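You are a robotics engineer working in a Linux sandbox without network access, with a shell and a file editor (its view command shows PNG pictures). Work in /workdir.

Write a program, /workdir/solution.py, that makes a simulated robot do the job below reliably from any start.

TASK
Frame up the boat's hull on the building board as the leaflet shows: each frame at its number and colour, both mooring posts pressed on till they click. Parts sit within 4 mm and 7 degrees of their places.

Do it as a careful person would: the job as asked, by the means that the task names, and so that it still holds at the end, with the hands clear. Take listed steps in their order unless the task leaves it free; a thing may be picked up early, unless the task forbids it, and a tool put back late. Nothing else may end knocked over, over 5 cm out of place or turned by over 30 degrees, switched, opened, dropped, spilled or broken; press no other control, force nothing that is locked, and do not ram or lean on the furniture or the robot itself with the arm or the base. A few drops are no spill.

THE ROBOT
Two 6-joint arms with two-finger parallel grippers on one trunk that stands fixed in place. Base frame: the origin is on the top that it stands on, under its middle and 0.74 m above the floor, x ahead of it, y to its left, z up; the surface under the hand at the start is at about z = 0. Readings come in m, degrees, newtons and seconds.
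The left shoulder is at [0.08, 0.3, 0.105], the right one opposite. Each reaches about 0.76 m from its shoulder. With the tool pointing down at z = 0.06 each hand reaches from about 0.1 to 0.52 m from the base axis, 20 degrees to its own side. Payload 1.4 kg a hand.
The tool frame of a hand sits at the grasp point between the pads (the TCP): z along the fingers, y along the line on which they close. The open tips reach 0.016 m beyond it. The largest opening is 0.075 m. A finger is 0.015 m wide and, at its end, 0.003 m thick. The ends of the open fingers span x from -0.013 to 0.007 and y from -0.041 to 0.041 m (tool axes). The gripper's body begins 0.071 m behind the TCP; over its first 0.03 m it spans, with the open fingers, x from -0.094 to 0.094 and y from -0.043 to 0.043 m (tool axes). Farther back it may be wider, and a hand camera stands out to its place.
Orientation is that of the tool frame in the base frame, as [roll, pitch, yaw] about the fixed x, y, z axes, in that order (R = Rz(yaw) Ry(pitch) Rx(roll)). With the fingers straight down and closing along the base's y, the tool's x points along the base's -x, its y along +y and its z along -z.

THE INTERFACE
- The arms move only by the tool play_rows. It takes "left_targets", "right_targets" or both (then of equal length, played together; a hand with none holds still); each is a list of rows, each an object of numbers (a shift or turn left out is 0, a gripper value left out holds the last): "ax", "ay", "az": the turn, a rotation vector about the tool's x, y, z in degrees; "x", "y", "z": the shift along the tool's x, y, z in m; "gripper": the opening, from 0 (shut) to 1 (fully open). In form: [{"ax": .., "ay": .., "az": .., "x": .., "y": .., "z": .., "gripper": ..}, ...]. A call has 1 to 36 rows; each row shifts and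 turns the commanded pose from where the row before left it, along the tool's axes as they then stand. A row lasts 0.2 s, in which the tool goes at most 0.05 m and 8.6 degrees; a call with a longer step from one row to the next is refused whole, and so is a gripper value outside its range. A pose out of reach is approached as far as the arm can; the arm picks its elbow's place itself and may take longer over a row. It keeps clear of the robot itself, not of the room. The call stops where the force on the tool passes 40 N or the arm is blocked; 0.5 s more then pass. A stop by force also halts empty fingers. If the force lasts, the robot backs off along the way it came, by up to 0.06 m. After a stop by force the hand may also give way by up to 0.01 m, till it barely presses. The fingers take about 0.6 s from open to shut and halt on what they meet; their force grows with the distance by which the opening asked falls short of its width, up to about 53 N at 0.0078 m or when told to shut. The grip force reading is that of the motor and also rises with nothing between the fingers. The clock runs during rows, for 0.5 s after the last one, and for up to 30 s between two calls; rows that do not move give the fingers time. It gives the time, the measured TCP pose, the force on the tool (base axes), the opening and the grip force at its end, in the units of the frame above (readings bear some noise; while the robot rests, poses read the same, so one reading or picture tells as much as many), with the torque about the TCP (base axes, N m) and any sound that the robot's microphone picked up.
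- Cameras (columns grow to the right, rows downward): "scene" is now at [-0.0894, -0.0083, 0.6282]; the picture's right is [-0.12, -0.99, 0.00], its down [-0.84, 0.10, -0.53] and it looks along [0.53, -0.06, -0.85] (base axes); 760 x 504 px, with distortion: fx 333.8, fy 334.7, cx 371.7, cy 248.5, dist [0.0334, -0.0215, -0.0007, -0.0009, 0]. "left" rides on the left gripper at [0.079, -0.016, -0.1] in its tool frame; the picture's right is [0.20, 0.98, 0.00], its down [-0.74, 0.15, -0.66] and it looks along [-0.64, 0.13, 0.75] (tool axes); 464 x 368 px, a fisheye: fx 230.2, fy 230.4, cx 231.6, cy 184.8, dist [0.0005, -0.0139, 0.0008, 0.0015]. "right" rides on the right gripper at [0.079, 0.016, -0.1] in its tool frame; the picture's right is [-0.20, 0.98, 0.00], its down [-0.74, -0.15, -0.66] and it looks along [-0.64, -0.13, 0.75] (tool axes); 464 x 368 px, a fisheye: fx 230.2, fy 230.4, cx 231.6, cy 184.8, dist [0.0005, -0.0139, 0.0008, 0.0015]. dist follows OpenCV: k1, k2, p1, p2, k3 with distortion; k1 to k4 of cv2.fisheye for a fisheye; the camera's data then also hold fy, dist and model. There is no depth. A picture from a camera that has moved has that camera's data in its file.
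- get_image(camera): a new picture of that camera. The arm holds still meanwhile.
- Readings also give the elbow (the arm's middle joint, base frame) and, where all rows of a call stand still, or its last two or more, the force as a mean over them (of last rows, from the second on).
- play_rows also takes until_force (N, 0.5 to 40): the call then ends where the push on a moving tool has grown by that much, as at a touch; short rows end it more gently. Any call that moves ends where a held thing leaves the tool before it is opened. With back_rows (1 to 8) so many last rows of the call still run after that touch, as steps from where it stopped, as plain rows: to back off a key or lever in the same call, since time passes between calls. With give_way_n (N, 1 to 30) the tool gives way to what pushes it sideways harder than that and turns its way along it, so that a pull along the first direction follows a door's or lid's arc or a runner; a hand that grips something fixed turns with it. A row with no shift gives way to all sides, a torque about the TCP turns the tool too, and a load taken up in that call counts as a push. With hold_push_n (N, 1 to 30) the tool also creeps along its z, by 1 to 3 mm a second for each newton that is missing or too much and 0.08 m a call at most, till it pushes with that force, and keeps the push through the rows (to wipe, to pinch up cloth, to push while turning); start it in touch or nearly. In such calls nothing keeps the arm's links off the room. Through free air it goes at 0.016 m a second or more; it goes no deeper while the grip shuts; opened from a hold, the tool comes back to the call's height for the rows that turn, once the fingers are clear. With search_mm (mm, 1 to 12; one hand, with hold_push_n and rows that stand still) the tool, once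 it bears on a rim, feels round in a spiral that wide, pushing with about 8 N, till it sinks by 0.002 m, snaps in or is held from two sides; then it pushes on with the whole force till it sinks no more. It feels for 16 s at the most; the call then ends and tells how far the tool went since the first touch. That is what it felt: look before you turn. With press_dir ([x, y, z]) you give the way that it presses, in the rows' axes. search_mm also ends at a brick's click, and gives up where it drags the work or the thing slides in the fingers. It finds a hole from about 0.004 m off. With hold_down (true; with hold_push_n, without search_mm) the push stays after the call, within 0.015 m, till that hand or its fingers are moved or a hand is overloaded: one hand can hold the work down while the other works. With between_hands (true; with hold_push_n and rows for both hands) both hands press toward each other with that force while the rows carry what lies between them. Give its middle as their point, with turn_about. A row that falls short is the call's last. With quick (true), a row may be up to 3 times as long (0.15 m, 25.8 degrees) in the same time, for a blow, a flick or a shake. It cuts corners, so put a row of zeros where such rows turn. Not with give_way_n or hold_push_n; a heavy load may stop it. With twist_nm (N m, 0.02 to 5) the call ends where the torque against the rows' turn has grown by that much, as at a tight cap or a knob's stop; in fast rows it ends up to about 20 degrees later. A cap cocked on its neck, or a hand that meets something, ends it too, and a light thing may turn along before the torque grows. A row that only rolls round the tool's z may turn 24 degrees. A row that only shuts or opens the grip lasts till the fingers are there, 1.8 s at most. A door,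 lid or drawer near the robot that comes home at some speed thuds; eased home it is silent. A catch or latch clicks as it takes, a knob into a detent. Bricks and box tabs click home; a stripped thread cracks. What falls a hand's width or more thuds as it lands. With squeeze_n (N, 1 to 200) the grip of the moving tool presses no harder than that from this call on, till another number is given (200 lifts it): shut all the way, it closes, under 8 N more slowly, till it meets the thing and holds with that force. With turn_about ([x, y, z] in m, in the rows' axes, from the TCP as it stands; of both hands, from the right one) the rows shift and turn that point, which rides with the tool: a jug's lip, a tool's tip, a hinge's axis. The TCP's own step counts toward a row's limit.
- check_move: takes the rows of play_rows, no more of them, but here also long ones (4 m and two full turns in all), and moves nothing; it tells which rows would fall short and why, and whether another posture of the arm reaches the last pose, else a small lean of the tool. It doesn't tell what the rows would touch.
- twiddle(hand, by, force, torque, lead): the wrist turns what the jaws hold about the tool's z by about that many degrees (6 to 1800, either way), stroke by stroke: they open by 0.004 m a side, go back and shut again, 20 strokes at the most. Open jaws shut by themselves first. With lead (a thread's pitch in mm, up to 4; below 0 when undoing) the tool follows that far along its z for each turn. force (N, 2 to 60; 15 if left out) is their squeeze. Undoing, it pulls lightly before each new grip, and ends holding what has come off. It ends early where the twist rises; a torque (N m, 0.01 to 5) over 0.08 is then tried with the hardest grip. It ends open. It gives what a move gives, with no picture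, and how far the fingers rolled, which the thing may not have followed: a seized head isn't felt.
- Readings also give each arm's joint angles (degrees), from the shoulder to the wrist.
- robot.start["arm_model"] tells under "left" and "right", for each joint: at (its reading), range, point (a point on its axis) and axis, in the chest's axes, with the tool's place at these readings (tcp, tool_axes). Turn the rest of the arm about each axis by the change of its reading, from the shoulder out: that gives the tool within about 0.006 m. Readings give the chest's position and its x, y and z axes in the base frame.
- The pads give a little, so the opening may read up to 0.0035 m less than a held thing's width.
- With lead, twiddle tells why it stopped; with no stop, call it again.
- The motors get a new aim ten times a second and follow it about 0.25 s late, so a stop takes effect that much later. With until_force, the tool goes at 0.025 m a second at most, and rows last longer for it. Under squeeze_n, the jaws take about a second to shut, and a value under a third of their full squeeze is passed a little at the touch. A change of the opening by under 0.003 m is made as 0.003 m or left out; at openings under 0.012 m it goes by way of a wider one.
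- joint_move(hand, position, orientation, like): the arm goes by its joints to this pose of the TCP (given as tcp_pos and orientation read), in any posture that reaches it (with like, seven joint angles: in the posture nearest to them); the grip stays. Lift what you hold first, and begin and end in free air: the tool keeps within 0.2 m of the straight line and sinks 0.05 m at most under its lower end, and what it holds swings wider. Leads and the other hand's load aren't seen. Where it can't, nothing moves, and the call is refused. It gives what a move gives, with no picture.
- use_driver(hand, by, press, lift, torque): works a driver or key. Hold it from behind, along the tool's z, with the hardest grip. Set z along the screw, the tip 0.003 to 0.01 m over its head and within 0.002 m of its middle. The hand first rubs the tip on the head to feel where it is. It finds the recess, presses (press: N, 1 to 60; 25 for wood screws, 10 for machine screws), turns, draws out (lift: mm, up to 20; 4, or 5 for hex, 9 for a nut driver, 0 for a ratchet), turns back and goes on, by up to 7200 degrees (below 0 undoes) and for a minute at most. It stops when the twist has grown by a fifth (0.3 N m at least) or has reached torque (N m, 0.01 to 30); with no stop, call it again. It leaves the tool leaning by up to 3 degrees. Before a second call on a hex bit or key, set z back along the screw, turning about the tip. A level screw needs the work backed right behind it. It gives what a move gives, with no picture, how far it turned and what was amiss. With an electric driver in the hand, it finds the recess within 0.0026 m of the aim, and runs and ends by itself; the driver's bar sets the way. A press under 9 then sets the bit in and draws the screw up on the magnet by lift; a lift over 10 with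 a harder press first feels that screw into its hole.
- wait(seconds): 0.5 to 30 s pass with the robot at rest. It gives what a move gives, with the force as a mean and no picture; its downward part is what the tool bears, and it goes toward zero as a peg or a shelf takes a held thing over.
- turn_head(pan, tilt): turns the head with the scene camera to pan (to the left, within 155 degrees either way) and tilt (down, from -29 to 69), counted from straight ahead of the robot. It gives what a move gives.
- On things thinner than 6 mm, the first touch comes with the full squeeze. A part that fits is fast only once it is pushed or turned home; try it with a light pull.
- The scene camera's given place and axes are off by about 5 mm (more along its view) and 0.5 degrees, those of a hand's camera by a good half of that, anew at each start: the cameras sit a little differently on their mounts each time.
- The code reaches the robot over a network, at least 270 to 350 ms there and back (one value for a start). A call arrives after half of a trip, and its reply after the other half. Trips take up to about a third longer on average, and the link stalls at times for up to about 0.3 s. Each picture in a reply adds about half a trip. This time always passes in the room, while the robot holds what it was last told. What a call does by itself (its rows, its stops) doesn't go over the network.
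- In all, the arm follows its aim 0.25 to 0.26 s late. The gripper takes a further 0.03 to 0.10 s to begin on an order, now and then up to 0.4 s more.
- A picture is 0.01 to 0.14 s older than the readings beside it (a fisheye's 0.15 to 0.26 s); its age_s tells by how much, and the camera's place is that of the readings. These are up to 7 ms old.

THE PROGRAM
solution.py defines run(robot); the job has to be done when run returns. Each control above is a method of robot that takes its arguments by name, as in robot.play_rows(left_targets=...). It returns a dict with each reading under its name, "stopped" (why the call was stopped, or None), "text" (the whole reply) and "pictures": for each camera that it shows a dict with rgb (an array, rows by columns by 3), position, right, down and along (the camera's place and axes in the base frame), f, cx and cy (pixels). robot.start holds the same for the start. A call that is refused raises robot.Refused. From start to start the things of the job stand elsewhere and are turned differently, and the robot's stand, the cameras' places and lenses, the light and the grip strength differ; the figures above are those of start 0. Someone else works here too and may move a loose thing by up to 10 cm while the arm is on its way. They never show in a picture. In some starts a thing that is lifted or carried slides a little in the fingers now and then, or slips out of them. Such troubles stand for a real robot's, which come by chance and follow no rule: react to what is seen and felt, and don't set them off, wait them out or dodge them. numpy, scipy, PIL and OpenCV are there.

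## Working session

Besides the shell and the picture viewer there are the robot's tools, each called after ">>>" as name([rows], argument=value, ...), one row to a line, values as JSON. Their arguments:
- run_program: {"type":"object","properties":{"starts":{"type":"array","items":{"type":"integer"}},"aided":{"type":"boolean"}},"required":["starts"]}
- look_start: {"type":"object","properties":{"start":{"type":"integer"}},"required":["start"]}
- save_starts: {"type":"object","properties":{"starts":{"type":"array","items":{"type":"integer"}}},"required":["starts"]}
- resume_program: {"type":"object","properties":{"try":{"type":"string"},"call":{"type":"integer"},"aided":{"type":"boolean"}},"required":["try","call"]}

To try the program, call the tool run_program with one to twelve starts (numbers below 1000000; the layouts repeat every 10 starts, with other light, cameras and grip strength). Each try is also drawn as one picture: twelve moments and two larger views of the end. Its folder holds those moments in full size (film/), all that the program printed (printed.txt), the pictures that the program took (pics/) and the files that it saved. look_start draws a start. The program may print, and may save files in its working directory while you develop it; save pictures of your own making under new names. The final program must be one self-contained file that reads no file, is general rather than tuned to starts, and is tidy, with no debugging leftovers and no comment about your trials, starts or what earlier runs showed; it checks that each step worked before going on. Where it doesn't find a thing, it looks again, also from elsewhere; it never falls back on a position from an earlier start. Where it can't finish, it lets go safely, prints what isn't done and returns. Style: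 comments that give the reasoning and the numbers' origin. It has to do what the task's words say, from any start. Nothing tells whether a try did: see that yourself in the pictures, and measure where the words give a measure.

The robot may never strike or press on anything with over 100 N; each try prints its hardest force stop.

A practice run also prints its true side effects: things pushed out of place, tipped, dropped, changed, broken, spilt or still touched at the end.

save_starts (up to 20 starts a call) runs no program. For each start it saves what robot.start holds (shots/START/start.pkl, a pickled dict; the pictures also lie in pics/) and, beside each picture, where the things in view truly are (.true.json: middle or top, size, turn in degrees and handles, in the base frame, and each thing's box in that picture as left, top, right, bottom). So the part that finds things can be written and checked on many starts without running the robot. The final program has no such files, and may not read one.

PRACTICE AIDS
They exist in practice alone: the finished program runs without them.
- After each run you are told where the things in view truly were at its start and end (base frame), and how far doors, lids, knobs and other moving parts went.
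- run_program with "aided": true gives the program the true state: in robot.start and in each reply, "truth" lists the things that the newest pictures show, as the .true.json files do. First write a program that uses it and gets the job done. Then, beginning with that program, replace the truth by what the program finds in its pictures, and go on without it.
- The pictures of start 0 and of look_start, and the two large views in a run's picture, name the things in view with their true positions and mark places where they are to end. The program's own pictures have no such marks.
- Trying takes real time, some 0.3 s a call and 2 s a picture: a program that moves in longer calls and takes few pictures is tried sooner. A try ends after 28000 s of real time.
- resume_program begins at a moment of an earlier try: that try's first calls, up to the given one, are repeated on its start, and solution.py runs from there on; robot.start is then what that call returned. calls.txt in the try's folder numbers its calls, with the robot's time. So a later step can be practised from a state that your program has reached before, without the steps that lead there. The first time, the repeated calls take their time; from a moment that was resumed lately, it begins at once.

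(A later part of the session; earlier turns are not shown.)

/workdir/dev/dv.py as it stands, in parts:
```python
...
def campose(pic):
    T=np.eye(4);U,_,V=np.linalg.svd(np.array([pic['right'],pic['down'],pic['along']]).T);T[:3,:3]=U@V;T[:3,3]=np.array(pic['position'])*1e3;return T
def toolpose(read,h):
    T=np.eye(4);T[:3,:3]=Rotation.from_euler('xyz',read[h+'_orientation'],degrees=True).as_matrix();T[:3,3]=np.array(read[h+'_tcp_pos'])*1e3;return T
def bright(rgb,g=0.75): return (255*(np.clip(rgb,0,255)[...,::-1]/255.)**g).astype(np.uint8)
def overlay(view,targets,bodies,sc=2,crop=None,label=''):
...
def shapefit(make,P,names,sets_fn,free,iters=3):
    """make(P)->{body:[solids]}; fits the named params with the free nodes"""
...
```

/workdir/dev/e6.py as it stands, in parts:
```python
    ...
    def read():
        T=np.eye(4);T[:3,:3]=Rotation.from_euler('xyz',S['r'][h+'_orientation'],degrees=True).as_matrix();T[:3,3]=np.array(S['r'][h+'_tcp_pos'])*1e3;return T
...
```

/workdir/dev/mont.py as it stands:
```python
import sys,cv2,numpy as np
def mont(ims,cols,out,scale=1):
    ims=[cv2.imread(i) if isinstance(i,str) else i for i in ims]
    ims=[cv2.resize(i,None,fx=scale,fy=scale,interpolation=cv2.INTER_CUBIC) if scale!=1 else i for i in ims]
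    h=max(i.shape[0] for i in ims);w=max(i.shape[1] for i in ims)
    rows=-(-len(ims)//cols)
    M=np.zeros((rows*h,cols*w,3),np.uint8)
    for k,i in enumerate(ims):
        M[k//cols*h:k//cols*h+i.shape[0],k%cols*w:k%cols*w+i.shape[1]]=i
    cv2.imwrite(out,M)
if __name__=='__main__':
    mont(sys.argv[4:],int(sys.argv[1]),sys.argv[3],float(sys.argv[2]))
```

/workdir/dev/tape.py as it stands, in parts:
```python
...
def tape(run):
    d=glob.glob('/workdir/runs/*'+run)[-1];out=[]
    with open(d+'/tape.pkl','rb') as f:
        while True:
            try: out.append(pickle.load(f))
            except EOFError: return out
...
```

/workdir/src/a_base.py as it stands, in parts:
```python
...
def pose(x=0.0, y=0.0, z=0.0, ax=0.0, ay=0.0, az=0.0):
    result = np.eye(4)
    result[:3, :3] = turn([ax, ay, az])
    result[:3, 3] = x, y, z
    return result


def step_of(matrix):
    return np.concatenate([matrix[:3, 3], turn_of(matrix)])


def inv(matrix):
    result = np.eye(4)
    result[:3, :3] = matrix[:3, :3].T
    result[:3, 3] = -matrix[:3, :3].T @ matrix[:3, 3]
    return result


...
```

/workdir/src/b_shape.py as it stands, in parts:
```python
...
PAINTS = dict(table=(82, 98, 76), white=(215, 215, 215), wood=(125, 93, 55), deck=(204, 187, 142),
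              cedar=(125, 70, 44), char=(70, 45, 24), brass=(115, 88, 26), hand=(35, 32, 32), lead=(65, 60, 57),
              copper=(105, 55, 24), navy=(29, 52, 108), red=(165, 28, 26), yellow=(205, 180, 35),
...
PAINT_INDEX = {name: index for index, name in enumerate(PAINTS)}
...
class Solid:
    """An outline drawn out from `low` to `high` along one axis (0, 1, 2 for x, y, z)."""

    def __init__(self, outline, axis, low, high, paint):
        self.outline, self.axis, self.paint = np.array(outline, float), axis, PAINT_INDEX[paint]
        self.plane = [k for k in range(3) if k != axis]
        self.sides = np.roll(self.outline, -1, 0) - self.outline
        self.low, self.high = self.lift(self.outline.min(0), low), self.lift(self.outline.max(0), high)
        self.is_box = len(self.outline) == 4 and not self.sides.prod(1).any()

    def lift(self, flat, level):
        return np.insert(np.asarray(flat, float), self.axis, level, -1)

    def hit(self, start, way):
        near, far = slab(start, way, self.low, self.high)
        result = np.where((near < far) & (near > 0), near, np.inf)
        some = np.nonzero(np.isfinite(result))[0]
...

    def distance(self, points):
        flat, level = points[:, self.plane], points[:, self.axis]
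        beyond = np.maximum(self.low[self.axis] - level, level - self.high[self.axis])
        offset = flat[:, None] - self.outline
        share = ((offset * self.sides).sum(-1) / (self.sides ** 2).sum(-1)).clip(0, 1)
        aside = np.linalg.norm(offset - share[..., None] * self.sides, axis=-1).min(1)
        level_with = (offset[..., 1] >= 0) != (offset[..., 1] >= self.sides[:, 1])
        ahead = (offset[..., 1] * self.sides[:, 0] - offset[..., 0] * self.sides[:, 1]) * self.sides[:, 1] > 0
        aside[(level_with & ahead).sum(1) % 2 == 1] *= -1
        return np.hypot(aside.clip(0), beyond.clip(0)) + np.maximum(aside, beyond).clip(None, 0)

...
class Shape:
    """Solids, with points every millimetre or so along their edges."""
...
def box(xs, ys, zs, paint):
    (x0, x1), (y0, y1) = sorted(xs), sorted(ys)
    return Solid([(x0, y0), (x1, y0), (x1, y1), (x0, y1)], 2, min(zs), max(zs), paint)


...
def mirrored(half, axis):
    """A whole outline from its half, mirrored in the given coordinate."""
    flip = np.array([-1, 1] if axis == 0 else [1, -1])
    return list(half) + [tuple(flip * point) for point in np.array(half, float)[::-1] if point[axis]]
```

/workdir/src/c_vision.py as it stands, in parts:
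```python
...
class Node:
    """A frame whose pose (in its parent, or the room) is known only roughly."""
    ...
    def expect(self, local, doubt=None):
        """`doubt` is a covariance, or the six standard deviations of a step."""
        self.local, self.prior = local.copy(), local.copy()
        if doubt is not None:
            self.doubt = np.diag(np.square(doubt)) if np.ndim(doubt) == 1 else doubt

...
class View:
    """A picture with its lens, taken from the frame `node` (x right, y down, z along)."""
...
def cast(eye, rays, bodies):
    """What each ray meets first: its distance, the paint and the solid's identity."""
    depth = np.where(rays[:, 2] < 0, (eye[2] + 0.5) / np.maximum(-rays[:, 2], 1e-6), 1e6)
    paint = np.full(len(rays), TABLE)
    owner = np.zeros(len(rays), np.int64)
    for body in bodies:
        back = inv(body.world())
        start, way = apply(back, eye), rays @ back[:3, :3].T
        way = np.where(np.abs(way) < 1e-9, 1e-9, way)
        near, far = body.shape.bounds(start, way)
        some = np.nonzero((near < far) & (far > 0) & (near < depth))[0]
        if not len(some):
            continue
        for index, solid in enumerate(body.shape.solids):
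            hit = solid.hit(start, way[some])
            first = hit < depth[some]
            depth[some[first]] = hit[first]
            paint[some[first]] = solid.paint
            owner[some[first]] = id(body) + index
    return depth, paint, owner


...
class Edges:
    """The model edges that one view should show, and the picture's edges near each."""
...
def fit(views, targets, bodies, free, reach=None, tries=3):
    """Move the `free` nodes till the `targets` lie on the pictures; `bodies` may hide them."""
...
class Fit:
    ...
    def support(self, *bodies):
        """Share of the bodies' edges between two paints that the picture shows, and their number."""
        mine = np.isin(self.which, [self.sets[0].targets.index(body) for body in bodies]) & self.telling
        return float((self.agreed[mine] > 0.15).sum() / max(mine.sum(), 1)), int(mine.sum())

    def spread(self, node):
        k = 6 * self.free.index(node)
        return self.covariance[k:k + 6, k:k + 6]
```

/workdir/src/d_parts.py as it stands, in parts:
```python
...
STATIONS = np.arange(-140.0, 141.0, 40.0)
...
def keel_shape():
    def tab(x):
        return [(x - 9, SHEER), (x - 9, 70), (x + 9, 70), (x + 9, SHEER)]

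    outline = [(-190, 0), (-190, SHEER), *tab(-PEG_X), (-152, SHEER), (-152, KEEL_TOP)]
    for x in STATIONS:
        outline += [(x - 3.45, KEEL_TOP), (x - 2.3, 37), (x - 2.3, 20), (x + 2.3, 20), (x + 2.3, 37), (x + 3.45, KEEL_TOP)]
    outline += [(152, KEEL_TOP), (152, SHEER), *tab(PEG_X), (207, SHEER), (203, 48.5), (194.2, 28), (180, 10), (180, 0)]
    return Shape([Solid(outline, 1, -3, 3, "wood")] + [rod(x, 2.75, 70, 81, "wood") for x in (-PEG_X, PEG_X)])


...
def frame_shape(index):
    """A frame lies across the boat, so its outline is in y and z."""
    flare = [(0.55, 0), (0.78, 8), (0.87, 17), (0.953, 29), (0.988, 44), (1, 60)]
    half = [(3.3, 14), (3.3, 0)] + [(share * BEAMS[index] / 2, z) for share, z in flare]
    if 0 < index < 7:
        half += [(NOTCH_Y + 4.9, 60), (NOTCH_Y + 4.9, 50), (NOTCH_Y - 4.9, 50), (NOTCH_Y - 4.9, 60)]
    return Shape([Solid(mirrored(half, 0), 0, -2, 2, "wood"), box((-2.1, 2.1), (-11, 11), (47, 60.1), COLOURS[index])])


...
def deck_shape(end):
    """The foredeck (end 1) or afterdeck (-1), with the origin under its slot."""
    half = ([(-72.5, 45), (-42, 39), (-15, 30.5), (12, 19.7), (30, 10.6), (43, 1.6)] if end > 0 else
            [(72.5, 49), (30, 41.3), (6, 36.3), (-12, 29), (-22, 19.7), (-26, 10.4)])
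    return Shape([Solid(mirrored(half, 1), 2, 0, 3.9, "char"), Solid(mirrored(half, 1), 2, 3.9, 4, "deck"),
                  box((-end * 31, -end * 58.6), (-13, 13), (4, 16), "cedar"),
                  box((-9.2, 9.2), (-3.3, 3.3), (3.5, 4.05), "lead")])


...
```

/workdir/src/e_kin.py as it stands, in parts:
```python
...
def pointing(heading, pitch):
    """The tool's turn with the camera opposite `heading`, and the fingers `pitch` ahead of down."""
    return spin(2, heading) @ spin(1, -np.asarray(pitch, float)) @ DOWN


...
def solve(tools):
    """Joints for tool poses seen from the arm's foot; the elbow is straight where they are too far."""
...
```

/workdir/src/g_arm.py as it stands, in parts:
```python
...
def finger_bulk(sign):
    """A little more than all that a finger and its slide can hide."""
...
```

View /workdir/start0/pics/000_scene.png

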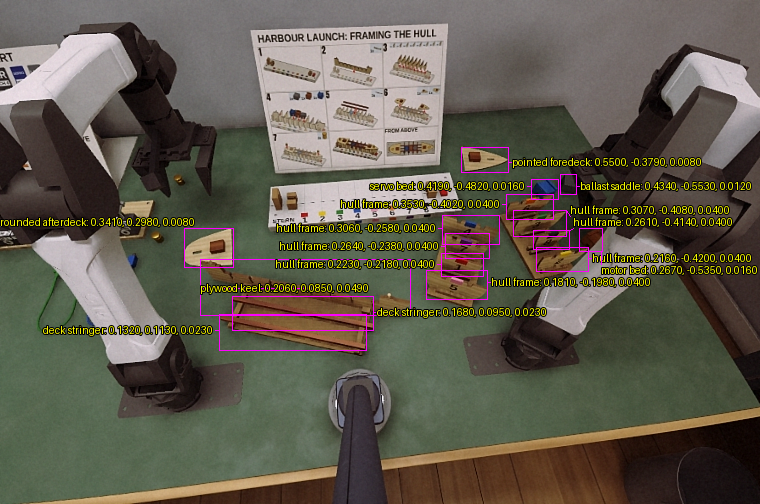

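```bash
cd /workdir && ls runs runs/012_start14 runs/013* | head -80; grep -v '^  ' runs/012_start14/log.txt | grep -v 'joints allow' | cut -c1-200 | tail -32; cat dev/L.py dev/dv.py dev/tape.py
```

```text
runs:
002_start8
003_start4
004_start4
005_start14
006_start14
007_start14
008_start14
008_start23
009_start14
010_start14
010_start23
011_start0
011_start1
011_start2
011_start3
011_start4
011_start5
011_start6
011_start7
011_start8
011_start9
012_start14
013_start14
014_start14

runs/012_start14:
L
calls.txt
ck_59.2_-523_5396_1914_4690_-38_915.pkl
film
film.png
log.txt
pics
printed.txt
solution.py
tape.pkl

runs/013_start14:
calls.txt
d.pkl
film
film.png
pics
printed.txt
solution.py
58 #21 L14     [-0.6 -0.2 0.2 -0.1 0.5 -4.0 -1.8 -0.4 -0.1] [-4.8 -2.2 1.6 0.1 0.2 -0.0]
58 #22 L14 CHECKPOINT call 22 cpu 10.85
58 #22 L14 PLAN keel right 35.00 [-1.4 0.0 24.9]
62 #24 L15 sight keel (0.89,19) (0.98,322) [-0.57 0.15 0.00 -0.00 0.00 -0.13] [0.48 -0.03 0.00 -0.00 0.00 -0.05]
64 #26 L16 sight keel (0.81,21) (0.98,323) [0.10 0.06 -0.00 -0.00 0.00 -0.02] [1.3 -0.0 0.0 -0.0 0.0 0.1]
67 #28 L17 sight keel (0.81,73) (0.85,331) [-0.30 0.04 0.00 -0.00 0.00 -0.03] [0.14 0.26 0.01 -0.00 -0.00 0.02]
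69 #29 L17 closed 5.50 off [4.0 0.1 -1.1 0.3 1.1 0.4]
74 #32 L18 watch (0.85,126) (0.96,133) tool [1.2 -2.1 -1.8 0.3 -0.0 0.0] palm [-0.4 -0.1 -1.5 0.1 -0.1 -0.4]
76 #34 L19 watch (0.85,123) (1.00,199) tool [2.2 -0.6 -0.2 -0.0 0.2 0.1] palm [-0.4 0.0 -1.6 0.2 -0.1 -0.5]
76 #34 L19 hover [7.1 0.7 42.8 -0.4 -1.4 -0.3]
78 #36 L20 watch (0.84,124) (0.98,199) tool [0.37 -0.21 0.27 -0.04 -0.01 -0.02] palm [-0.4 0.1 -1.7 0.3 -0.2 -0.6]
78 #36 L20 hover [3.2 -0.2 43.7 -0.3 -0.8 0.1]
80 #38 L21 watch (0.89,125) (1.00,201) tool [0.57 -0.15 -0.31 -0.02 0.03 0.04] palm [-1.0 -0.0 -1.0 0.7 0.4 -0.5]
80 #38 L21 hover [2.5 -0.9 43.1 0.2 -1.3 -0.3]
82 #40 L22 watch (0.94,123) (0.99,190) tool [-1.5 0.7 -0.2 -0.1 -0.1 -0.1] palm [-2.6 -0.3 1.0 0.3 0.5 -0.2]
82 #40 L22 hover [-7.7 1.3 50.4 0.2 0.9 0.3]
94 #41 L22 search [-22.1 -4.1 21.6 1.7 6.5 0.8]
94 #42 L23 watch (0.97,126) (1.00,204) tool [0.51 -0.58 -0.83 -0.00 -0.02 0.02] palm [-3.1 -0.3 0.7 0.2 0.1 -0.1]
94 #42 L23    seen [-21.3 -2.8 22.0 1.5 6.8 0.9]
112 #43 L23 search [-19.3 -3.3 19.9 1.8 10.1 1.7]
112 #44 L24 watch (0.58,123) (0.97,194) tool [-3.8 1.6 0.9 -0.4 -0.4 -0.2] palm [-3.3 -0.3 -2.0 -0.4 1.4 0.1]
112 #44 L24    seen [-20.0 -5.3 22.9 1.1 9.0 2.3]
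129 #45 L24 search [-17.7 -4.9 23.4 3.2 12.1 1.0]
129 #46 L25 watch (0.46,122) (0.74,183) tool [-0.72 -0.23 0.73 -0.11 -0.09 -0.55] palm [-4.1 -0.1 -1.8 -0.6 2.3 -1.2]
129 #46 L25    seen [-18.6 -4.3 23.2 4.2 11.2 2.6]
147 #47 L25 search [-21.4 -5.5 21.7 4.4 12.5 1.4]
147 #48 L26 watch (0.33,115) (0.91,149) tool [1.2 -1.0 -2.5 0.1 0.0 0.2] palm [-5.2 0.1 -1.4 -1.9 2.5 -2.8]
147 #48 L26    seen [-19.1 -4.7 22.3 4.3 11.9 3.3]
151 #51 L27 sight keel (0.17,98) (0.68,334) [0.00 0.00 0.00 0.00 0.00 0.00] [0.5 4.7 2.0 4.1 1.4 -2.0]
151 #51 L27 CRASH Traceback (most recent call last):
<run_path>.Mishap: the keel is not where it was seen

import sys,cv2,glob
sys.path.insert(0,'/workdir/dev')
from mont import mont
d=glob.glob('/workdir/runs/*'+sys.argv[1])[-1];cols=int(sys.argv[2])
ims=[cv2.imread(f'{d}/L/{k}.jpg')[:600] for k in sys.argv[3:]]
mont(ims,cols,'/workdir/tmp/a.png',min(1,1600/cols/928))
import sys,pickle,glob,os
os.environ['OPENBLAS_NUM_THREADS']='1'
sys.path.insert(0,'/workdir/dev')
for f in ['a_base','b_shape','c_vision','d_parts','e_kin','f_find','g_arm','h_plan']: exec(open(f'/workdir/src/{f}.py').read())
from mont import mont
np.set_printoptions(precision=2,suppress=True,linewidth=170)
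def campose(pic):
    T=np.eye(4);U,_,V=np.linalg.svd(np.array([pic['right'],pic['down'],pic['along']]).T);T[:3,:3]=U@V;T[:3,3]=np.array(pic['position'])*1e3;return T
def toolpose(read,h):
    T=np.eye(4);T[:3,:3]=Rotation.from_euler('xyz',read[h+'_orientation'],degrees=True).as_matrix();T[:3,3]=np.array(read[h+'_tcp_pos'])*1e3;return T
def bright(rgb,g=0.75): return (255*(np.clip(rgb,0,255)[...,::-1]/255.)**g).astype(np.uint8)
def overlay(view,targets,bodies,sc=2,crop=None,label=''):
    im=cv2.resize(bright(view.rgb),None,fx=sc,fy=sc,interpolation=cv2.INTER_CUBIC)
    e=Edges(view,targets,bodies,3,2.5)
    a=e.agreement(np.zeros(len(e.pixel)),1.0).max(1)
    for p,q in zip(e.pixel,a):
        cv2.circle(im,tuple(np.round(((p+0.5)*sc-0.5)*16).astype(int)),14,(0,255,0) if q>0.15 else (0,0,255),-1,cv2.LINE_AA,4)
    if crop: im=im[:int(crop*sc)]
    cv2.putText(im,label,(5,18),0,0.55,(0,255,255),2)
    return im
def ortho(view,T,xs,ys,res=0.25,grid=10,g=0.75):
    # picture of the x-y plane of frame T; x to the right, y up
    a,b=np.meshgrid(np.arange(xs[0],xs[1],res),np.arange(ys[1],ys[0],-res))
    px=view.project(apply(T,np.stack([a,b,0*a],-1)))
    im=bright(view.sample(px,view.rgb),g);im[~view.inside(px,0)]=0
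    return gridded(im,xs,ys,res,grid)
def gridded(im,xs,ys,res,grid):
    o=im.copy()
    if grid:
        for x in np.arange(np.ceil(xs[0]/grid)*grid,xs[1],grid):
            k=int(round((x-xs[0])/res));cv2.line(o,(k,0),(k,o.shape[0]),(255,255,0),1)
        for y in np.arange(np.ceil(ys[0]/grid)*grid,ys[1],grid):
            k=int(round((ys[1]-y)/res));cv2.line(o,(0,k),(o.shape[1],k),(255,255,0),1)
        im=cv2.addWeighted(im,0.75,o,0.25,0)
        for x in np.arange(np.ceil(xs[0]/grid)*grid,xs[1],grid): cv2.putText(im,'%d'%x,(int((x-xs[0])/res)-8,12),0,0.38,(255,255,255),1)
        for y in np.arange(np.ceil(ys[0]/grid)*grid,ys[1],grid): cv2.putText(im,'%d'%y,(0,int((ys[1]-y)/res)+4),0,0.38,(255,255,255),1)
    return im
XZ=pose(ax=90)   # frame whose x,y are the parent's x,z
YZ=np.array([[0,0,1,0],[1,0,0,0],[0,1,0,0],[0,0,0,1.]])
def shapefit(make,P,names,sets_fn,free,iters=3):
    """make(P)->{body:[solids]}; fits the named params with the free nodes"""
    def build(P):
        return {b:Shape(s) for b,s in make(P).items()}
    for it in range(iters):
        for b,s in build(P).items(): b.shape=s
        sets=sets_fn()
        # per-sample derivative of the local point by each param: via edge ends
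        def ends(P):
            return {b:np.array([(e[0],e[1]) for so in s for e in so.edges()]) for b,s in make(P).items()}
        E0=ends(P);dE=[]
        for n in names:
            Q=dict(P);Q[n]+=0.01;E1=ends(Q);dE.append({b:(E1[b]-E0[b])/0.01 for b in E0})
        D=[]
        for e in sets:
            d=np.zeros((len(e.local),len(names),3))
            for i,b in enumerate(e.targets):
                if b not in E0: continue
                m=np.nonzero(e.which==i)[0]
                if not len(m): continue
                A=E0[b][:,0];V=E0[b][:,1]-A
                t=(((e.local[m][:,None]-A)*V).sum(-1)/(V*V).sum(-1)).clip(0,1)
                k=np.linalg.norm(A+t[...,None]*V-e.local[m][:,None],axis=-1).argmin(1);t=t[np.arange(len(m)),k][:,None]
                for j in range(len(names)): d[m,j]=dE[j][b][k,0]*(1-t)+dE[j][b][k,1]*t
            D.append(d)
        tot=np.zeros(len(names))
        for width in [2,1.5,1,0.8,0.8]:
            st=np.concatenate([1/np.diag(n.doubt) for n in free]+[np.full(len(names),1/3.**2)])
            H=np.diag(st);g=-st*np.concatenate([step_of(inv(n.prior)@n.local) for n in free]+[tot])
            for e,d in zip(sets,D):
                if not len(e.local): continue
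                moved,J=e.linearise(free);Js=np.zeros((len(moved),len(names)));l0=e.local
                G=[]
                for ax in np.eye(3):
                    e.local=l0+0.01*ax;G.append((e.linearise([])[0]-moved)/0.01)
                e.local=l0;Js=(d*np.stack(G,1)[:,None]).sum(-1);J=np.hstack([J,Js])
                sh=e.agreement(moved,width);sh*=e.quality.clip(0,.5)*2/(sh.sum(1,keepdims=True)+0.08)
                H+=J.T@(J*sh.sum(1)[:,None]);g+=J.T@(sh*(e.place-moved[:,None])).sum(1)
            x=np.linalg.solve(H,g)
            for n,s in zip(free,x[:6*len(free)].reshape(-1,6)): n.local=n.local@pose(*s)
            dx=x[6*len(free):];tot+=dx
            for e,d in zip(sets,D): e.local=e.local+(d*dx[:,None]).sum(1)
        for n,v in zip(names,tot): P[n]+=v
    for b,s in build(P).items(): b.shape=s
    sd=np.sqrt(np.diag(np.linalg.inv(H)))[6*len(free):]
    print(', '.join(f'{n}={P[n]:.2f}({s:.2f})' for n,s in zip(names,sd)))
    return P
COL=['red','yellow','green','blue','pink','orange','purple','black']
from dv import *
def tape(run):
    d=glob.glob('/workdir/runs/*'+run)[-1];out=[]
    with open(d+'/tape.pkl','rb') as f:
        while True:
            try: out.append(pickle.load(f))
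            except EOFError: return out
def joints(T,h):
    foot=pose(60,300 if h=='left' else -300);C=toolpose(T[0][2],h);out=[]
    for i,(n,kw,r) in enumerate(T):
        if n=='get_image':
            if kw['camera']==h: out.append((i,'pic',None,solve(inv(foot)@campose(r['pictures'][h])@inv(inv(toolpose(T[0][2],h))@campose(T[0][2]['pictures'][h]))),None))
            continue
        if h+'_targets' not in kw: continue
        for row in kw[h+'_targets']: C=C@pose(*[row.get(k,0)*s for k,s in zip(('x','y','z','ax','ay','az'),(1e3,1e3,1e3,1,1,1))])
        R=toolpose(r,h);out.append((i,len(kw[h+'_targets']),solve(inv(foot)@C),solve(inv(foot)@R),R[:3,3]-C[:3,3],r[h+'_force']))
        if r['stopped']: C=R
    return out
if __name__=='__main__':
    last=None
    for o in joints(tape(sys.argv[1]),sys.argv[2]):
        if int(sys.argv[3])<=o[0]<=int(sys.argv[4]):
            if o[1]=='pic': print('     pic moved',o[3]-last[3]) if abs(o[3]-last[3]).max()>0.12 else 0
            else: print(o[0],o[1],o[2].round(0),'dcmd',o[2]-last[2],'lag',o[3]-o[2],o[4].round(1),o[5])
        if o[1]!='pic': last=o
```

```bash
cd /workdir && python3 dev/L.py 012_start14 2 16 17 19 21
```

```text
(no output)
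```

View /workdir/tmp/a.png

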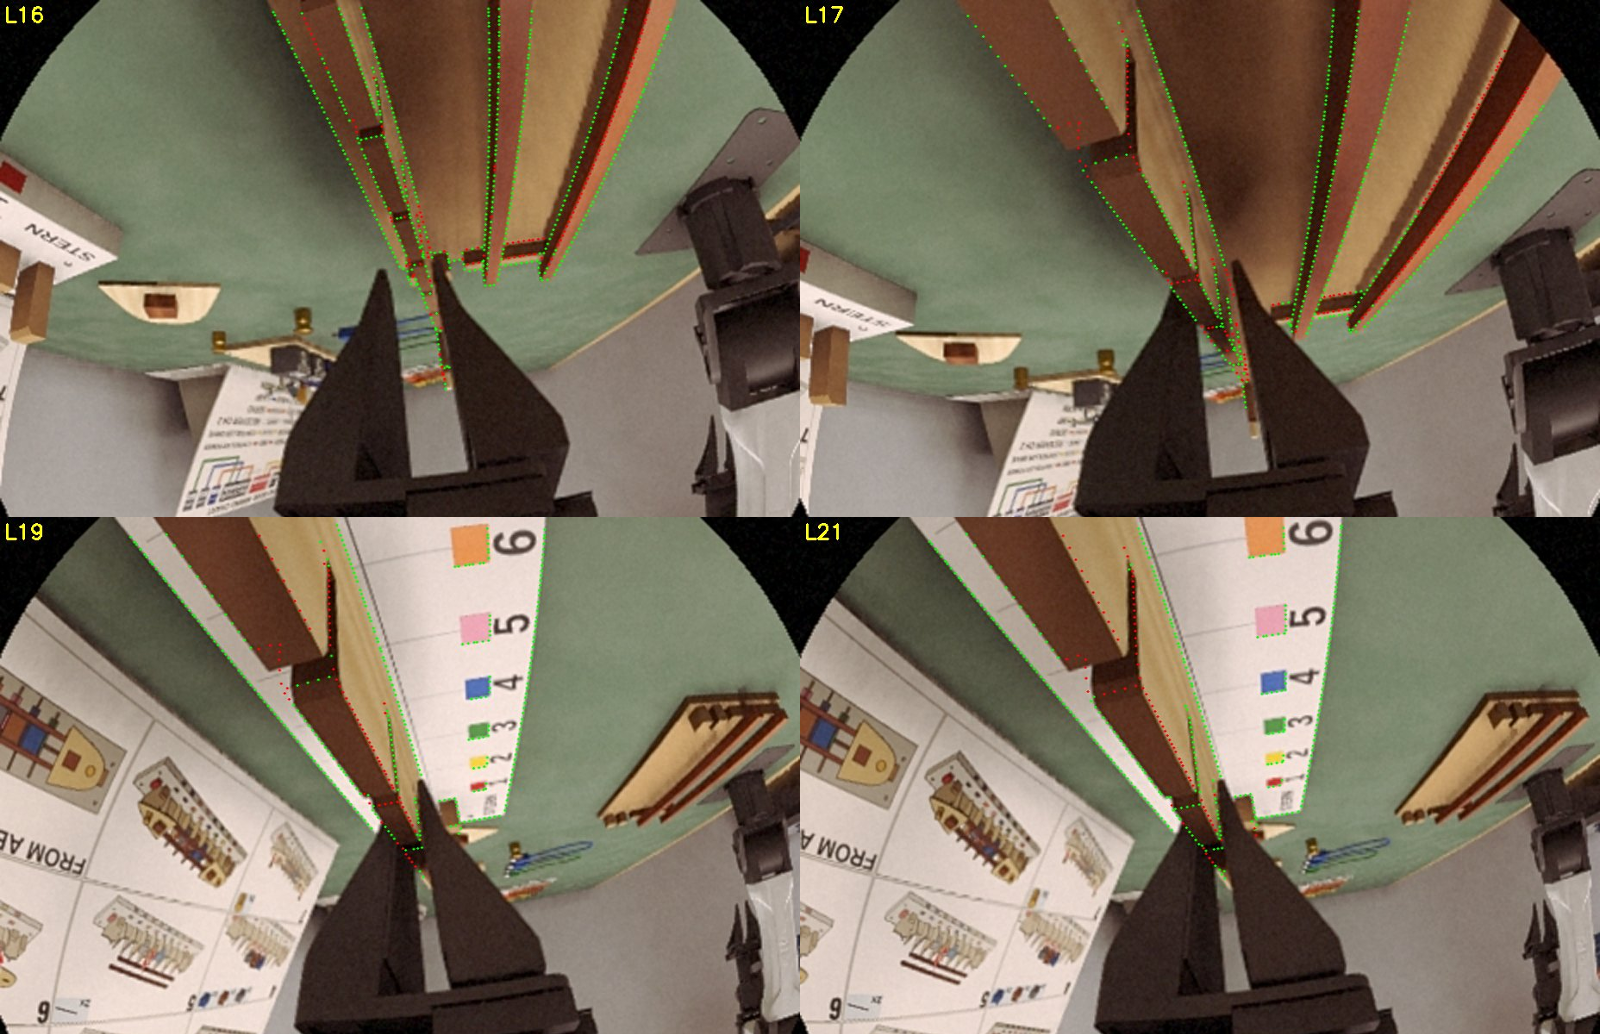

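```bash
cd /workdir && cat dev/e9.py | tail -45; ls runs/014_start14; cat runs/014_start14/printed.txt | head -60
```

```text
import pickle
def run(robot):
    h='right';arm=Arm(robot,h);D=[]
    def anchor(T):
        arm.note(robot.joint_move(hand=h,position=list(T[:3,3]/1e3),orientation=list(Rotation.from_matrix(T[:3,:3]).as_euler('xyz',degrees=True))));arm.aim=arm.joints_for(T)
    def rows(poses,rest=0):
        C=arm.true_pose(arm.aim);R=[]
        for P in poses: R.append(dict(zip(("x", "y", "z", "ax", "ay", "az"), map(float, step_of(inv(C)@P) * [1e-3, 1e-3, 1e-3, 1, 1, 1]))));C=P
        arm.note(robot.play_rows(right_targets=R+[{}]*rest));arm.aim=arm.joints_for(C)
    rng=np.random.default_rng(1)
    for p,T in enumerate((shifted(pointing(0,28),[470,-60,150.]),shifted(pointing(70,20),[430,-60,140.]))):
        anchor(T)
        for S in range(6):
            for k in range(10):
                G=T@pose(*rng.normal(size=6)*[1.2,1.2,1,.25,.25,.25])
                if S==0: rows([G])
                if S==1: rows([G],5)
                if S==2: rows([pose(z=z)@G for z in(5,10,10,7,4,2,0)])
                if S==3: rows([G@pose(ax=a*np.sin(i*np.pi/2),ay=a*np.cos(i*np.pi/2),az=a*np.sin(i*np.pi/2)) for i,a in enumerate(np.linspace(2,0,13))])
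                if S==4: rows([arm.true_pose(arm.joints_for(G)+a*np.array([.6,-1.2,1,1.8,1.8,1.8])) for a in(.7,1,1,.75,.5,.3,.15,0)])
                if S==5: rows([G@pose(ax=a*(-1)**i,ay=a*(-1)**i,az=a*(-1)**i) for i,a in enumerate(np.linspace(2,0,11))])
                o=[arm.joints.copy()]
                for j in range(2): arm.note(robot.wait(seconds=0.5));o.append(arm.joints.copy())
                D.append((p,S,arm.aim.copy(),o))
        pickle.dump(D,open('d.pkl','wb'))
calls.txt
d.pkl
film
film.png
pics
printed.txt
solution.py
```

```bash
cd /workdir/dev && cat > t1.py <<'E'
from dv import *
D=pickle.load(open('/workdir/runs/014_start14/d.pkl','rb'))
for p in (0,1):
  for S in (0,2,4):
    d=[x for x in D if x[0]==p and x[1]==S]
    L=np.array([x[3][2]-x[2] for x in d]);L0=np.array([x[3][0]-x[2] for x in d])
    print(p,S,'aim',d[0][2].round(0),'lag',L.mean(0),'sd',L.std(0),'creep',np.abs(L-L0).mean(0))
d=[x for x in D if x[0]==0 and x[1]==0]
for a,b in zip(d,d[1:]): print('dcmd',b[2]-a[2],'dq',b[3][2]-a[3][2],'lag',b[3][2]-b[2])
E
python3 t1.py
```

```text
0 0 aim [ 33.  34.  42.  80. -14. -30.] lag [ 0.03 -0.    0.07  0.16  0.24  0.06] sd [0.05 0.39 0.47 0.42 0.23 0.29] creep [0.02 0.05 0.11 0.06 0.03 0.04]
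0 2 aim [ 33.  34.  42.  81. -15. -30.] lag [ 0.02  0.47 -0.47  0.78  0.   -0.02] sd [0.04 0.14 0.29 0.2  0.17 0.17] creep [0.01 0.06 0.13 0.13 0.04 0.03]
0 4 aim [ 33.  34.  42.  80. -14. -29.] lag [ 0.04  0.25 -0.66  0.88  0.58  0.66] sd [0.07 0.2  0.34 0.25 0.14 0.08] creep [0.03 0.08 0.17 0.14 0.11 0.07]
1 0 aim [32. 32. 45. 87. 12. 36.] lag [ 0.01  0.14 -0.07  0.01 -0.29 -0.23] sd [0.05 0.21 0.25 0.38 0.22 0.31] creep [0.04 0.04 0.12 0.08 0.04 0.04]
1 2 aim [32. 33. 44. 87. 12. 36.] lag [ 0.    0.39 -0.24  0.61 -0.17 -0.01] sd [0.08 0.23 0.43 0.32 0.28 0.28] creep [0.02 0.05 0.12 0.14 0.01 0.03]
1 4 aim [32. 33. 45. 86. 12. 36.] lag [-0.   -0.04 -0.15  0.52  0.51  0.72] sd [0.07 0.31 0.48 0.33 0.14 0.12] creep [0.03 0.06 0.09 0.06 0.03 0.05]
dcmd [ 0.07  0.26 -0.5   0.26 -0.48 -0.09] dq [-0.01  0.4  -0.93  0.17 -0.01  0.01] lag [ 0.01 -0.3   0.16  0.06  0.54  0.41]
dcmd [-0.04 -0.05 -0.12  0.2  -0.05  0.24] dq [-0.06 -0.04  0.14 -0.09 -0.02 -0.04] lag [-0.01 -0.29  0.41 -0.23  0.57  0.14]
dcmd [-0.19  0.18 -0.26  0.2   0.42 -0.19] dq [-0.16 -0.05  0.09 -0.2   0.06  0.09] lag [ 0.03 -0.52  0.76 -0.63  0.21  0.41]
dcmd [-0.29 -0.06 -0.11 -0.16  0.02  0.54] dq [-0.32  0.44 -1.06  0.27 -0.01  0.02] lag [-0.   -0.02 -0.19 -0.2   0.18 -0.11]
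dcmd [ 0.63 -0.8   1.8  -0.43 -0.74 -0.81] dq [ 0.66 -0.16  1.11 -0.01 -0.38 -0.38] lag [ 0.02  0.62 -0.88  0.21  0.54  0.33]
dcmd [-0.31 -0.12  0.12 -0.75  0.31  0.81] dq [-0.28 -0.34  0.75 -0.16 -0.    0.1 ] lag [ 0.06  0.4  -0.25  0.8   0.23 -0.37]
dcmd [ 0.06  0.36 -0.65  0.59  0.13 -0.18] dq [ 0.    0.12 -0.29  0.19 -0.04 -0.1 ] lag [-0.    0.16  0.12  0.4   0.05 -0.29]
dcmd [ 0.17  0.25 -0.26  0.09  0.22 -0.17] dq [ 0.3  -0.05 -0.07 -0.11 -0.01  0.06] lag [ 0.13 -0.14  0.3   0.2  -0.17 -0.07]
dcmd [-0.09 -0.91  1.73 -1.19 -0.38  0.13] dq [-0.24 -0.27  1.07 -0.58  0.03 -0.02] lag [-0.01  0.51 -0.37  0.81  0.23 -0.22]
```

```bash
cd /workdir/dev && cat > t2.py <<'E'
from tape import *
T=tape('012_start14');h='right';foot=pose(60,-300)
M=inv(toolpose(T[0][2],h))@campose(T[0][2]['pictures'][h])
for i,(n,kw,r) in enumerate(T):
    if 22<i<41:
        if n=='get_image':
            p=r['pictures'][h];print('   pic',solve(inv(foot)@campose(p)@inv(M)),[k for k in r if k!='text'][:20] if i==24 else '', p['position'] if i==24 else '')
        else: print(i,solve(inv(foot)@toolpose(r,h)),r[h+'_joint angles'],r[h+'_tcp_pos'],r[h+'_orientation'])
E
python3 t2.py
```

```text
23 [64.72 46.53 39.17 62.58 13.57 25.35] [64.7, 46.5, 0.0, 53.0, 48.8, 76.4, -25.3] [0.2785, 0.2112, 0.0804] [-176.9, 34.1, -85.1]
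   pic [64.63 46.79 38.83 62.64 13.63 25.44] ['stopped', 'taken', 'truth', 'pictures'] [0.27 0.09 0.12]
25 [64.65 46.86 39.26 61.34 13.79 25.34] [64.7, 46.9, 0.0, 53.0, 47.6, 76.3, -25.3] [0.2804, 0.2151, 0.0789] [-176.6, 34.9, -84.9]
   pic [64.62 46.94 39.24 61.4  13.72 25.41]  
27 [64.64 46.63 47.37 54.03 13.78 25.27] [64.7, 46.6, 0.0, 61.2, 40.2, 76.3, -25.3] [0.2792, 0.2123, 0.044] [-177.0, 34.4, -85.2]
   pic [64.61 46.63 47.46 53.87 13.73 25.37]  
29 [64.64 46.35 48.06 53.21 13.89 25.47] [64.6, 46.3, 0.0, 61.9, 39.3, 76.1, -25.4] [0.2793, 0.213, 0.0439] [-176.7, 34.8, -84.8]
30 [64.61 46.27 43.2  57.9  14.09 25.51] [64.6, 46.3, 0.0, 56.9, 44.2, 76.0, -25.4] [0.2797, 0.2144, 0.0664] [-176.7, 35.1, -84.7]
31 [29.06 53.2  18.85 89.43 27.91 60.1 ] [29.1, 53.0, 0.0, 33.0, 75.4, 62.1, -60.0] [0.4987, -0.0057, 0.1075] [-176.3, 32.9, -85.1]
   pic [28.99 53.31 18.76 89.64 27.86 60.24]  
33 [29.3  52.62 23.41 86.97 28.06 59.97] [29.3, 52.6, 0.0, 37.2, 73.2, 61.9, -60.0] [0.4945, -0.005, 0.0915] [-178.1, 32.4, -85.9]
   pic [29.23 52.75 23.43 87.02 28.01 60.16]  
35 [29.6  52.6  23.53 86.59 28.51 59.99] [29.6, 52.6, 0.0, 37.3, 72.8, 61.5, -60.0] [0.4933, -0.0011, 0.0917] [-178.0, 32.9, -85.4]
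   pic [29.53 52.81 23.16 86.9  28.4  60.13]  
37 [29.72 51.37 25.85 85.09 28.41 59.69] [29.7, 51.4, 0.0, 39.5, 71.4, 61.5, -59.8] [0.492, -0.0008, 0.0918] [-177.7, 33.0, -85.4]
   pic [29.65 51.67 25.39 85.44 28.4  59.91]  
39 [29.5  51.72 24.21 84.91 30.25 59.79] [29.5, 51.7, 0.0, 37.9, 71.2, 59.8, -59.8] [0.4951, 0.0047, 0.0989] [-176.9, 35.2, -84.5]
   pic [29.48 51.99 23.86 85.25 30.18 59.96]  
```

```bash
cd /workdir && python3 - <<'E'
import re
p='src/b_shape.py';s=open(p).read()
s=s.replace('''    """An outline drawn out from `low` to `high` along one axis (0, 1, 2 for x, y, z)."""

    def __init__(self, outline, axis, low, high, paint):
        self.outline, self.axis, self.paint = np.array(outline, float), axis, PAINT_INDEX[paint]
''','''    """An outline drawn out from `low` to `high` along one axis (0, 1, 2 for x, y, z).

    `rim` is the paint of its walls, where they differ, as the charred edges of plywood do."""

    def __init__(self, outline, axis, low, high, paint, rim=None):
        self.outline, self.axis = np.array(outline, float), axis
        self.paint, self.rim = PAINT_INDEX[paint], PAINT_INDEX[rim or paint]
''')
s=s.replace('''    def distance(self, points):
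        flat, level''','''    def paint_at(self, points):
        inward = np.minimum(points - self.low, self.high - points)[:, self.axis]
        return np.where(inward > 1e-3, self.rim, self.paint)

    def distance(self, points):
        flat, level''')
s=s.replace('char=(70, 45, 24)','char=(68, 36, 22)')
open(p,'w').write(s)
p='src/c_vision.py';s=open(p).read()
s=s.replace("paint[some[first]] = solid.paint\n","paint[some[first]] = solid.paint_at(start + way[some[first]] * hit[first, None])\n")
open(p,'w').write(s)
p='src/d_parts.py';s=open(p).read()
s=s.replace('Solid(outline, 1, -3, 3, "wood")','Solid(outline, 1, -3, 3, "wood", "char")')
s=s.replace('Solid(mirrored(half, 0), 0, -2, 2, "wood")','Solid(mirrored(half, 0), 0, -2, 2, "wood", "char")')
s=s.replace('''Solid(mirrored(half, 1), 2, 0, 3.9, "char"), Solid(mirrored(half, 1), 2, 3.9, 4, "deck"),''','''Solid(mirrored(half, 1), 2, 0, 4, "deck", "char"),''')
open(p,'w').write(s)
E
cd dev && cat > t3.py <<'E'
from tape import *
T=tape('012_start14')
pics=[r['pictures']['right'] for n,kw,r in T if n=='get_image' and kw['camera']=='right']
p=pics[-9];rgb=p['rgb']
for name,(x,y) in dict(white=(262,40),top=(140,40),top2=(195,125),face=(180,20),face2=(208,100),slot=(183,88),table=(380,60)).items(): print(name,np.median(rgb[y-2:y+3,x-2:x+3].reshape(-1,3),0))
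cv2.imwrite('/workdir/tmp/a.png',cv2.resize(bright(rgb)[:220,90:330],None,fx=4,fy=4,interpolation=cv2.INTER_CUBIC))
E
python3 t3.py
```

```text
white [228. 207. 198.]
top [67. 31. 17.]
top2 [63. 29. 18.]
face [153. 117.  66.]
face2 [163. 127.  74.]
slot [25.  9.  5.]
table [102. 113.  87.]
```

View /workdir/tmp/a.png

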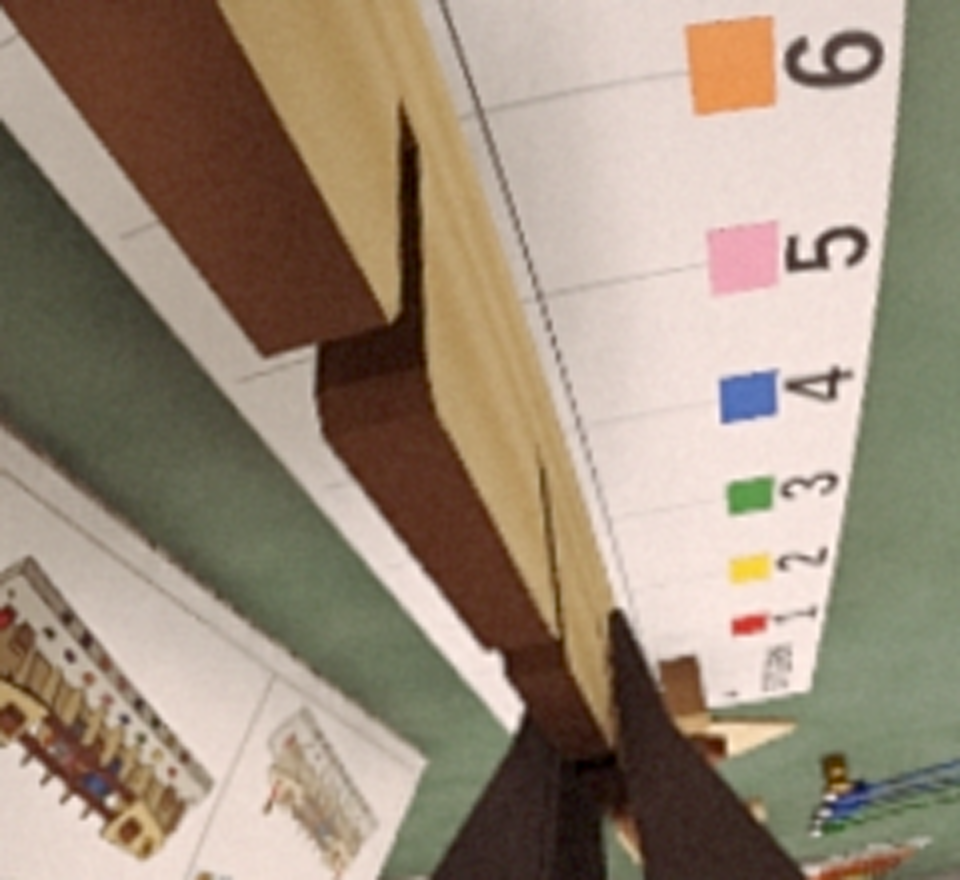

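```bash
cd /workdir && sed -i 's/char=(68, 36, 22)/char=(63, 32, 19), ply=(140, 113, 68)/' src/b_shape.py && sed -i 's/"wood", "char")/"ply", "char")/' src/d_parts.py && cd dev && cat > t4.py <<'E'
from tape import *
T=tape('012_start14')
reps=[r for n,kw,r in T if n=='get_image' and kw['camera']=='right']
p=reps[-9]['pictures']['right'];h='right'
M=inv(toolpose(T[0][2],h))@campose(T[0][2]['pictures'][h])
tool=Node(pose(z=300)@pointing(0,35));cam=Node(M@pose(-4.8,-2.2,1.6,.1,.2,0),None,tool)
fing=[Node(pose(0,s*(5.5/2-.2),16,s*2.5)@pose(z=-16),None,tool,finger_bulk(s)) for s in (1,-1)]
hold=pose(-1.4,0,24.9,az=180)@pointing(0,35)@pose(0,0,-10)
keel=Node(tool.local@inv(hold@pose(4,0,-1.1,0,1.1,0)),[2,1,2,1,2,1],None,keel_shape())
floor=Node(pose(z=200),None,None,Shape([box((-900,900),(-900,900),(0,1),'white')]))
views=[View(r['pictures'][h],cam) for r in reps[-10:-5]]
v=views[1]
l0=keel.local.copy()
for w in views:
    keel.expect(l0);res=fit([w],[keel],[keel,floor]+fing,[keel]);print(step_of(inv(l0)@keel.local),res.support(keel),np.sqrt(np.diag(res.spread(keel))))
def make(P):
    o=[(-190,0),(-190,P['top'])]
    for x in STATIONS: o+=[(x-P['w']-P['cw'],P['top']),(x-P['w'],P['top']-P['cd']),(x-P['w'],P['fl']),(x+P['w'],P['fl']),(x+P['w'],P['top']-P['cd']),(x+P['w']+P['cw'],P['top'])]
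    return {keel:[Solid(o+[(180,P['top']),(180,0)],1,-3,3,'ply','char')]}
P=dict(w=2.3,cw=2,cd=2,fl=20,top=40)
keel.expect(keel.local)
P=shapefit(make,P,['w','cw','cd','fl'],lambda:[Edges(w,[keel],[keel,floor]+fing,5,1.5) for w in views],[keel],4)
print(step_of(inv(l0)@keel.local))
cv2.imwrite('/workdir/tmp/a.png',overlay(v,[keel],[keel,floor]+fing,4)[:800,360:1160])
E
python3 t4.py
```

```text
[-2.75  0.47  0.52  0.12 -0.35  0.09] (0.9120879120879121, 182) [0.49 0.13 0.36 0.15 0.28 0.1 ]
[-2.95  0.48  0.31  0.1  -0.37  0.09] (0.9836065573770492, 183) [0.35 0.13 0.29 0.14 0.19 0.09]
[-2.95  0.46  0.38  0.12 -0.33  0.09] (0.9890710382513661, 183) [0.35 0.13 0.3  0.14 0.2  0.09]
[-2.88  0.49  0.28  0.07 -0.41  0.03] (0.9833333333333333, 180) [0.36 0.13 0.3  0.15 0.2  0.1 ]
[-2.96  0.5   0.32  0.13 -0.36  0.05] (0.9836065573770492, 183) [0.35 0.12 0.28 0.14 0.19 0.09]
w=2.25(0.11), cw=1.22(0.14), cd=1.86(0.84), fl=19.58(0.26)
[-3.22  0.51  0.37  0.11 -0.27  0.08]
```

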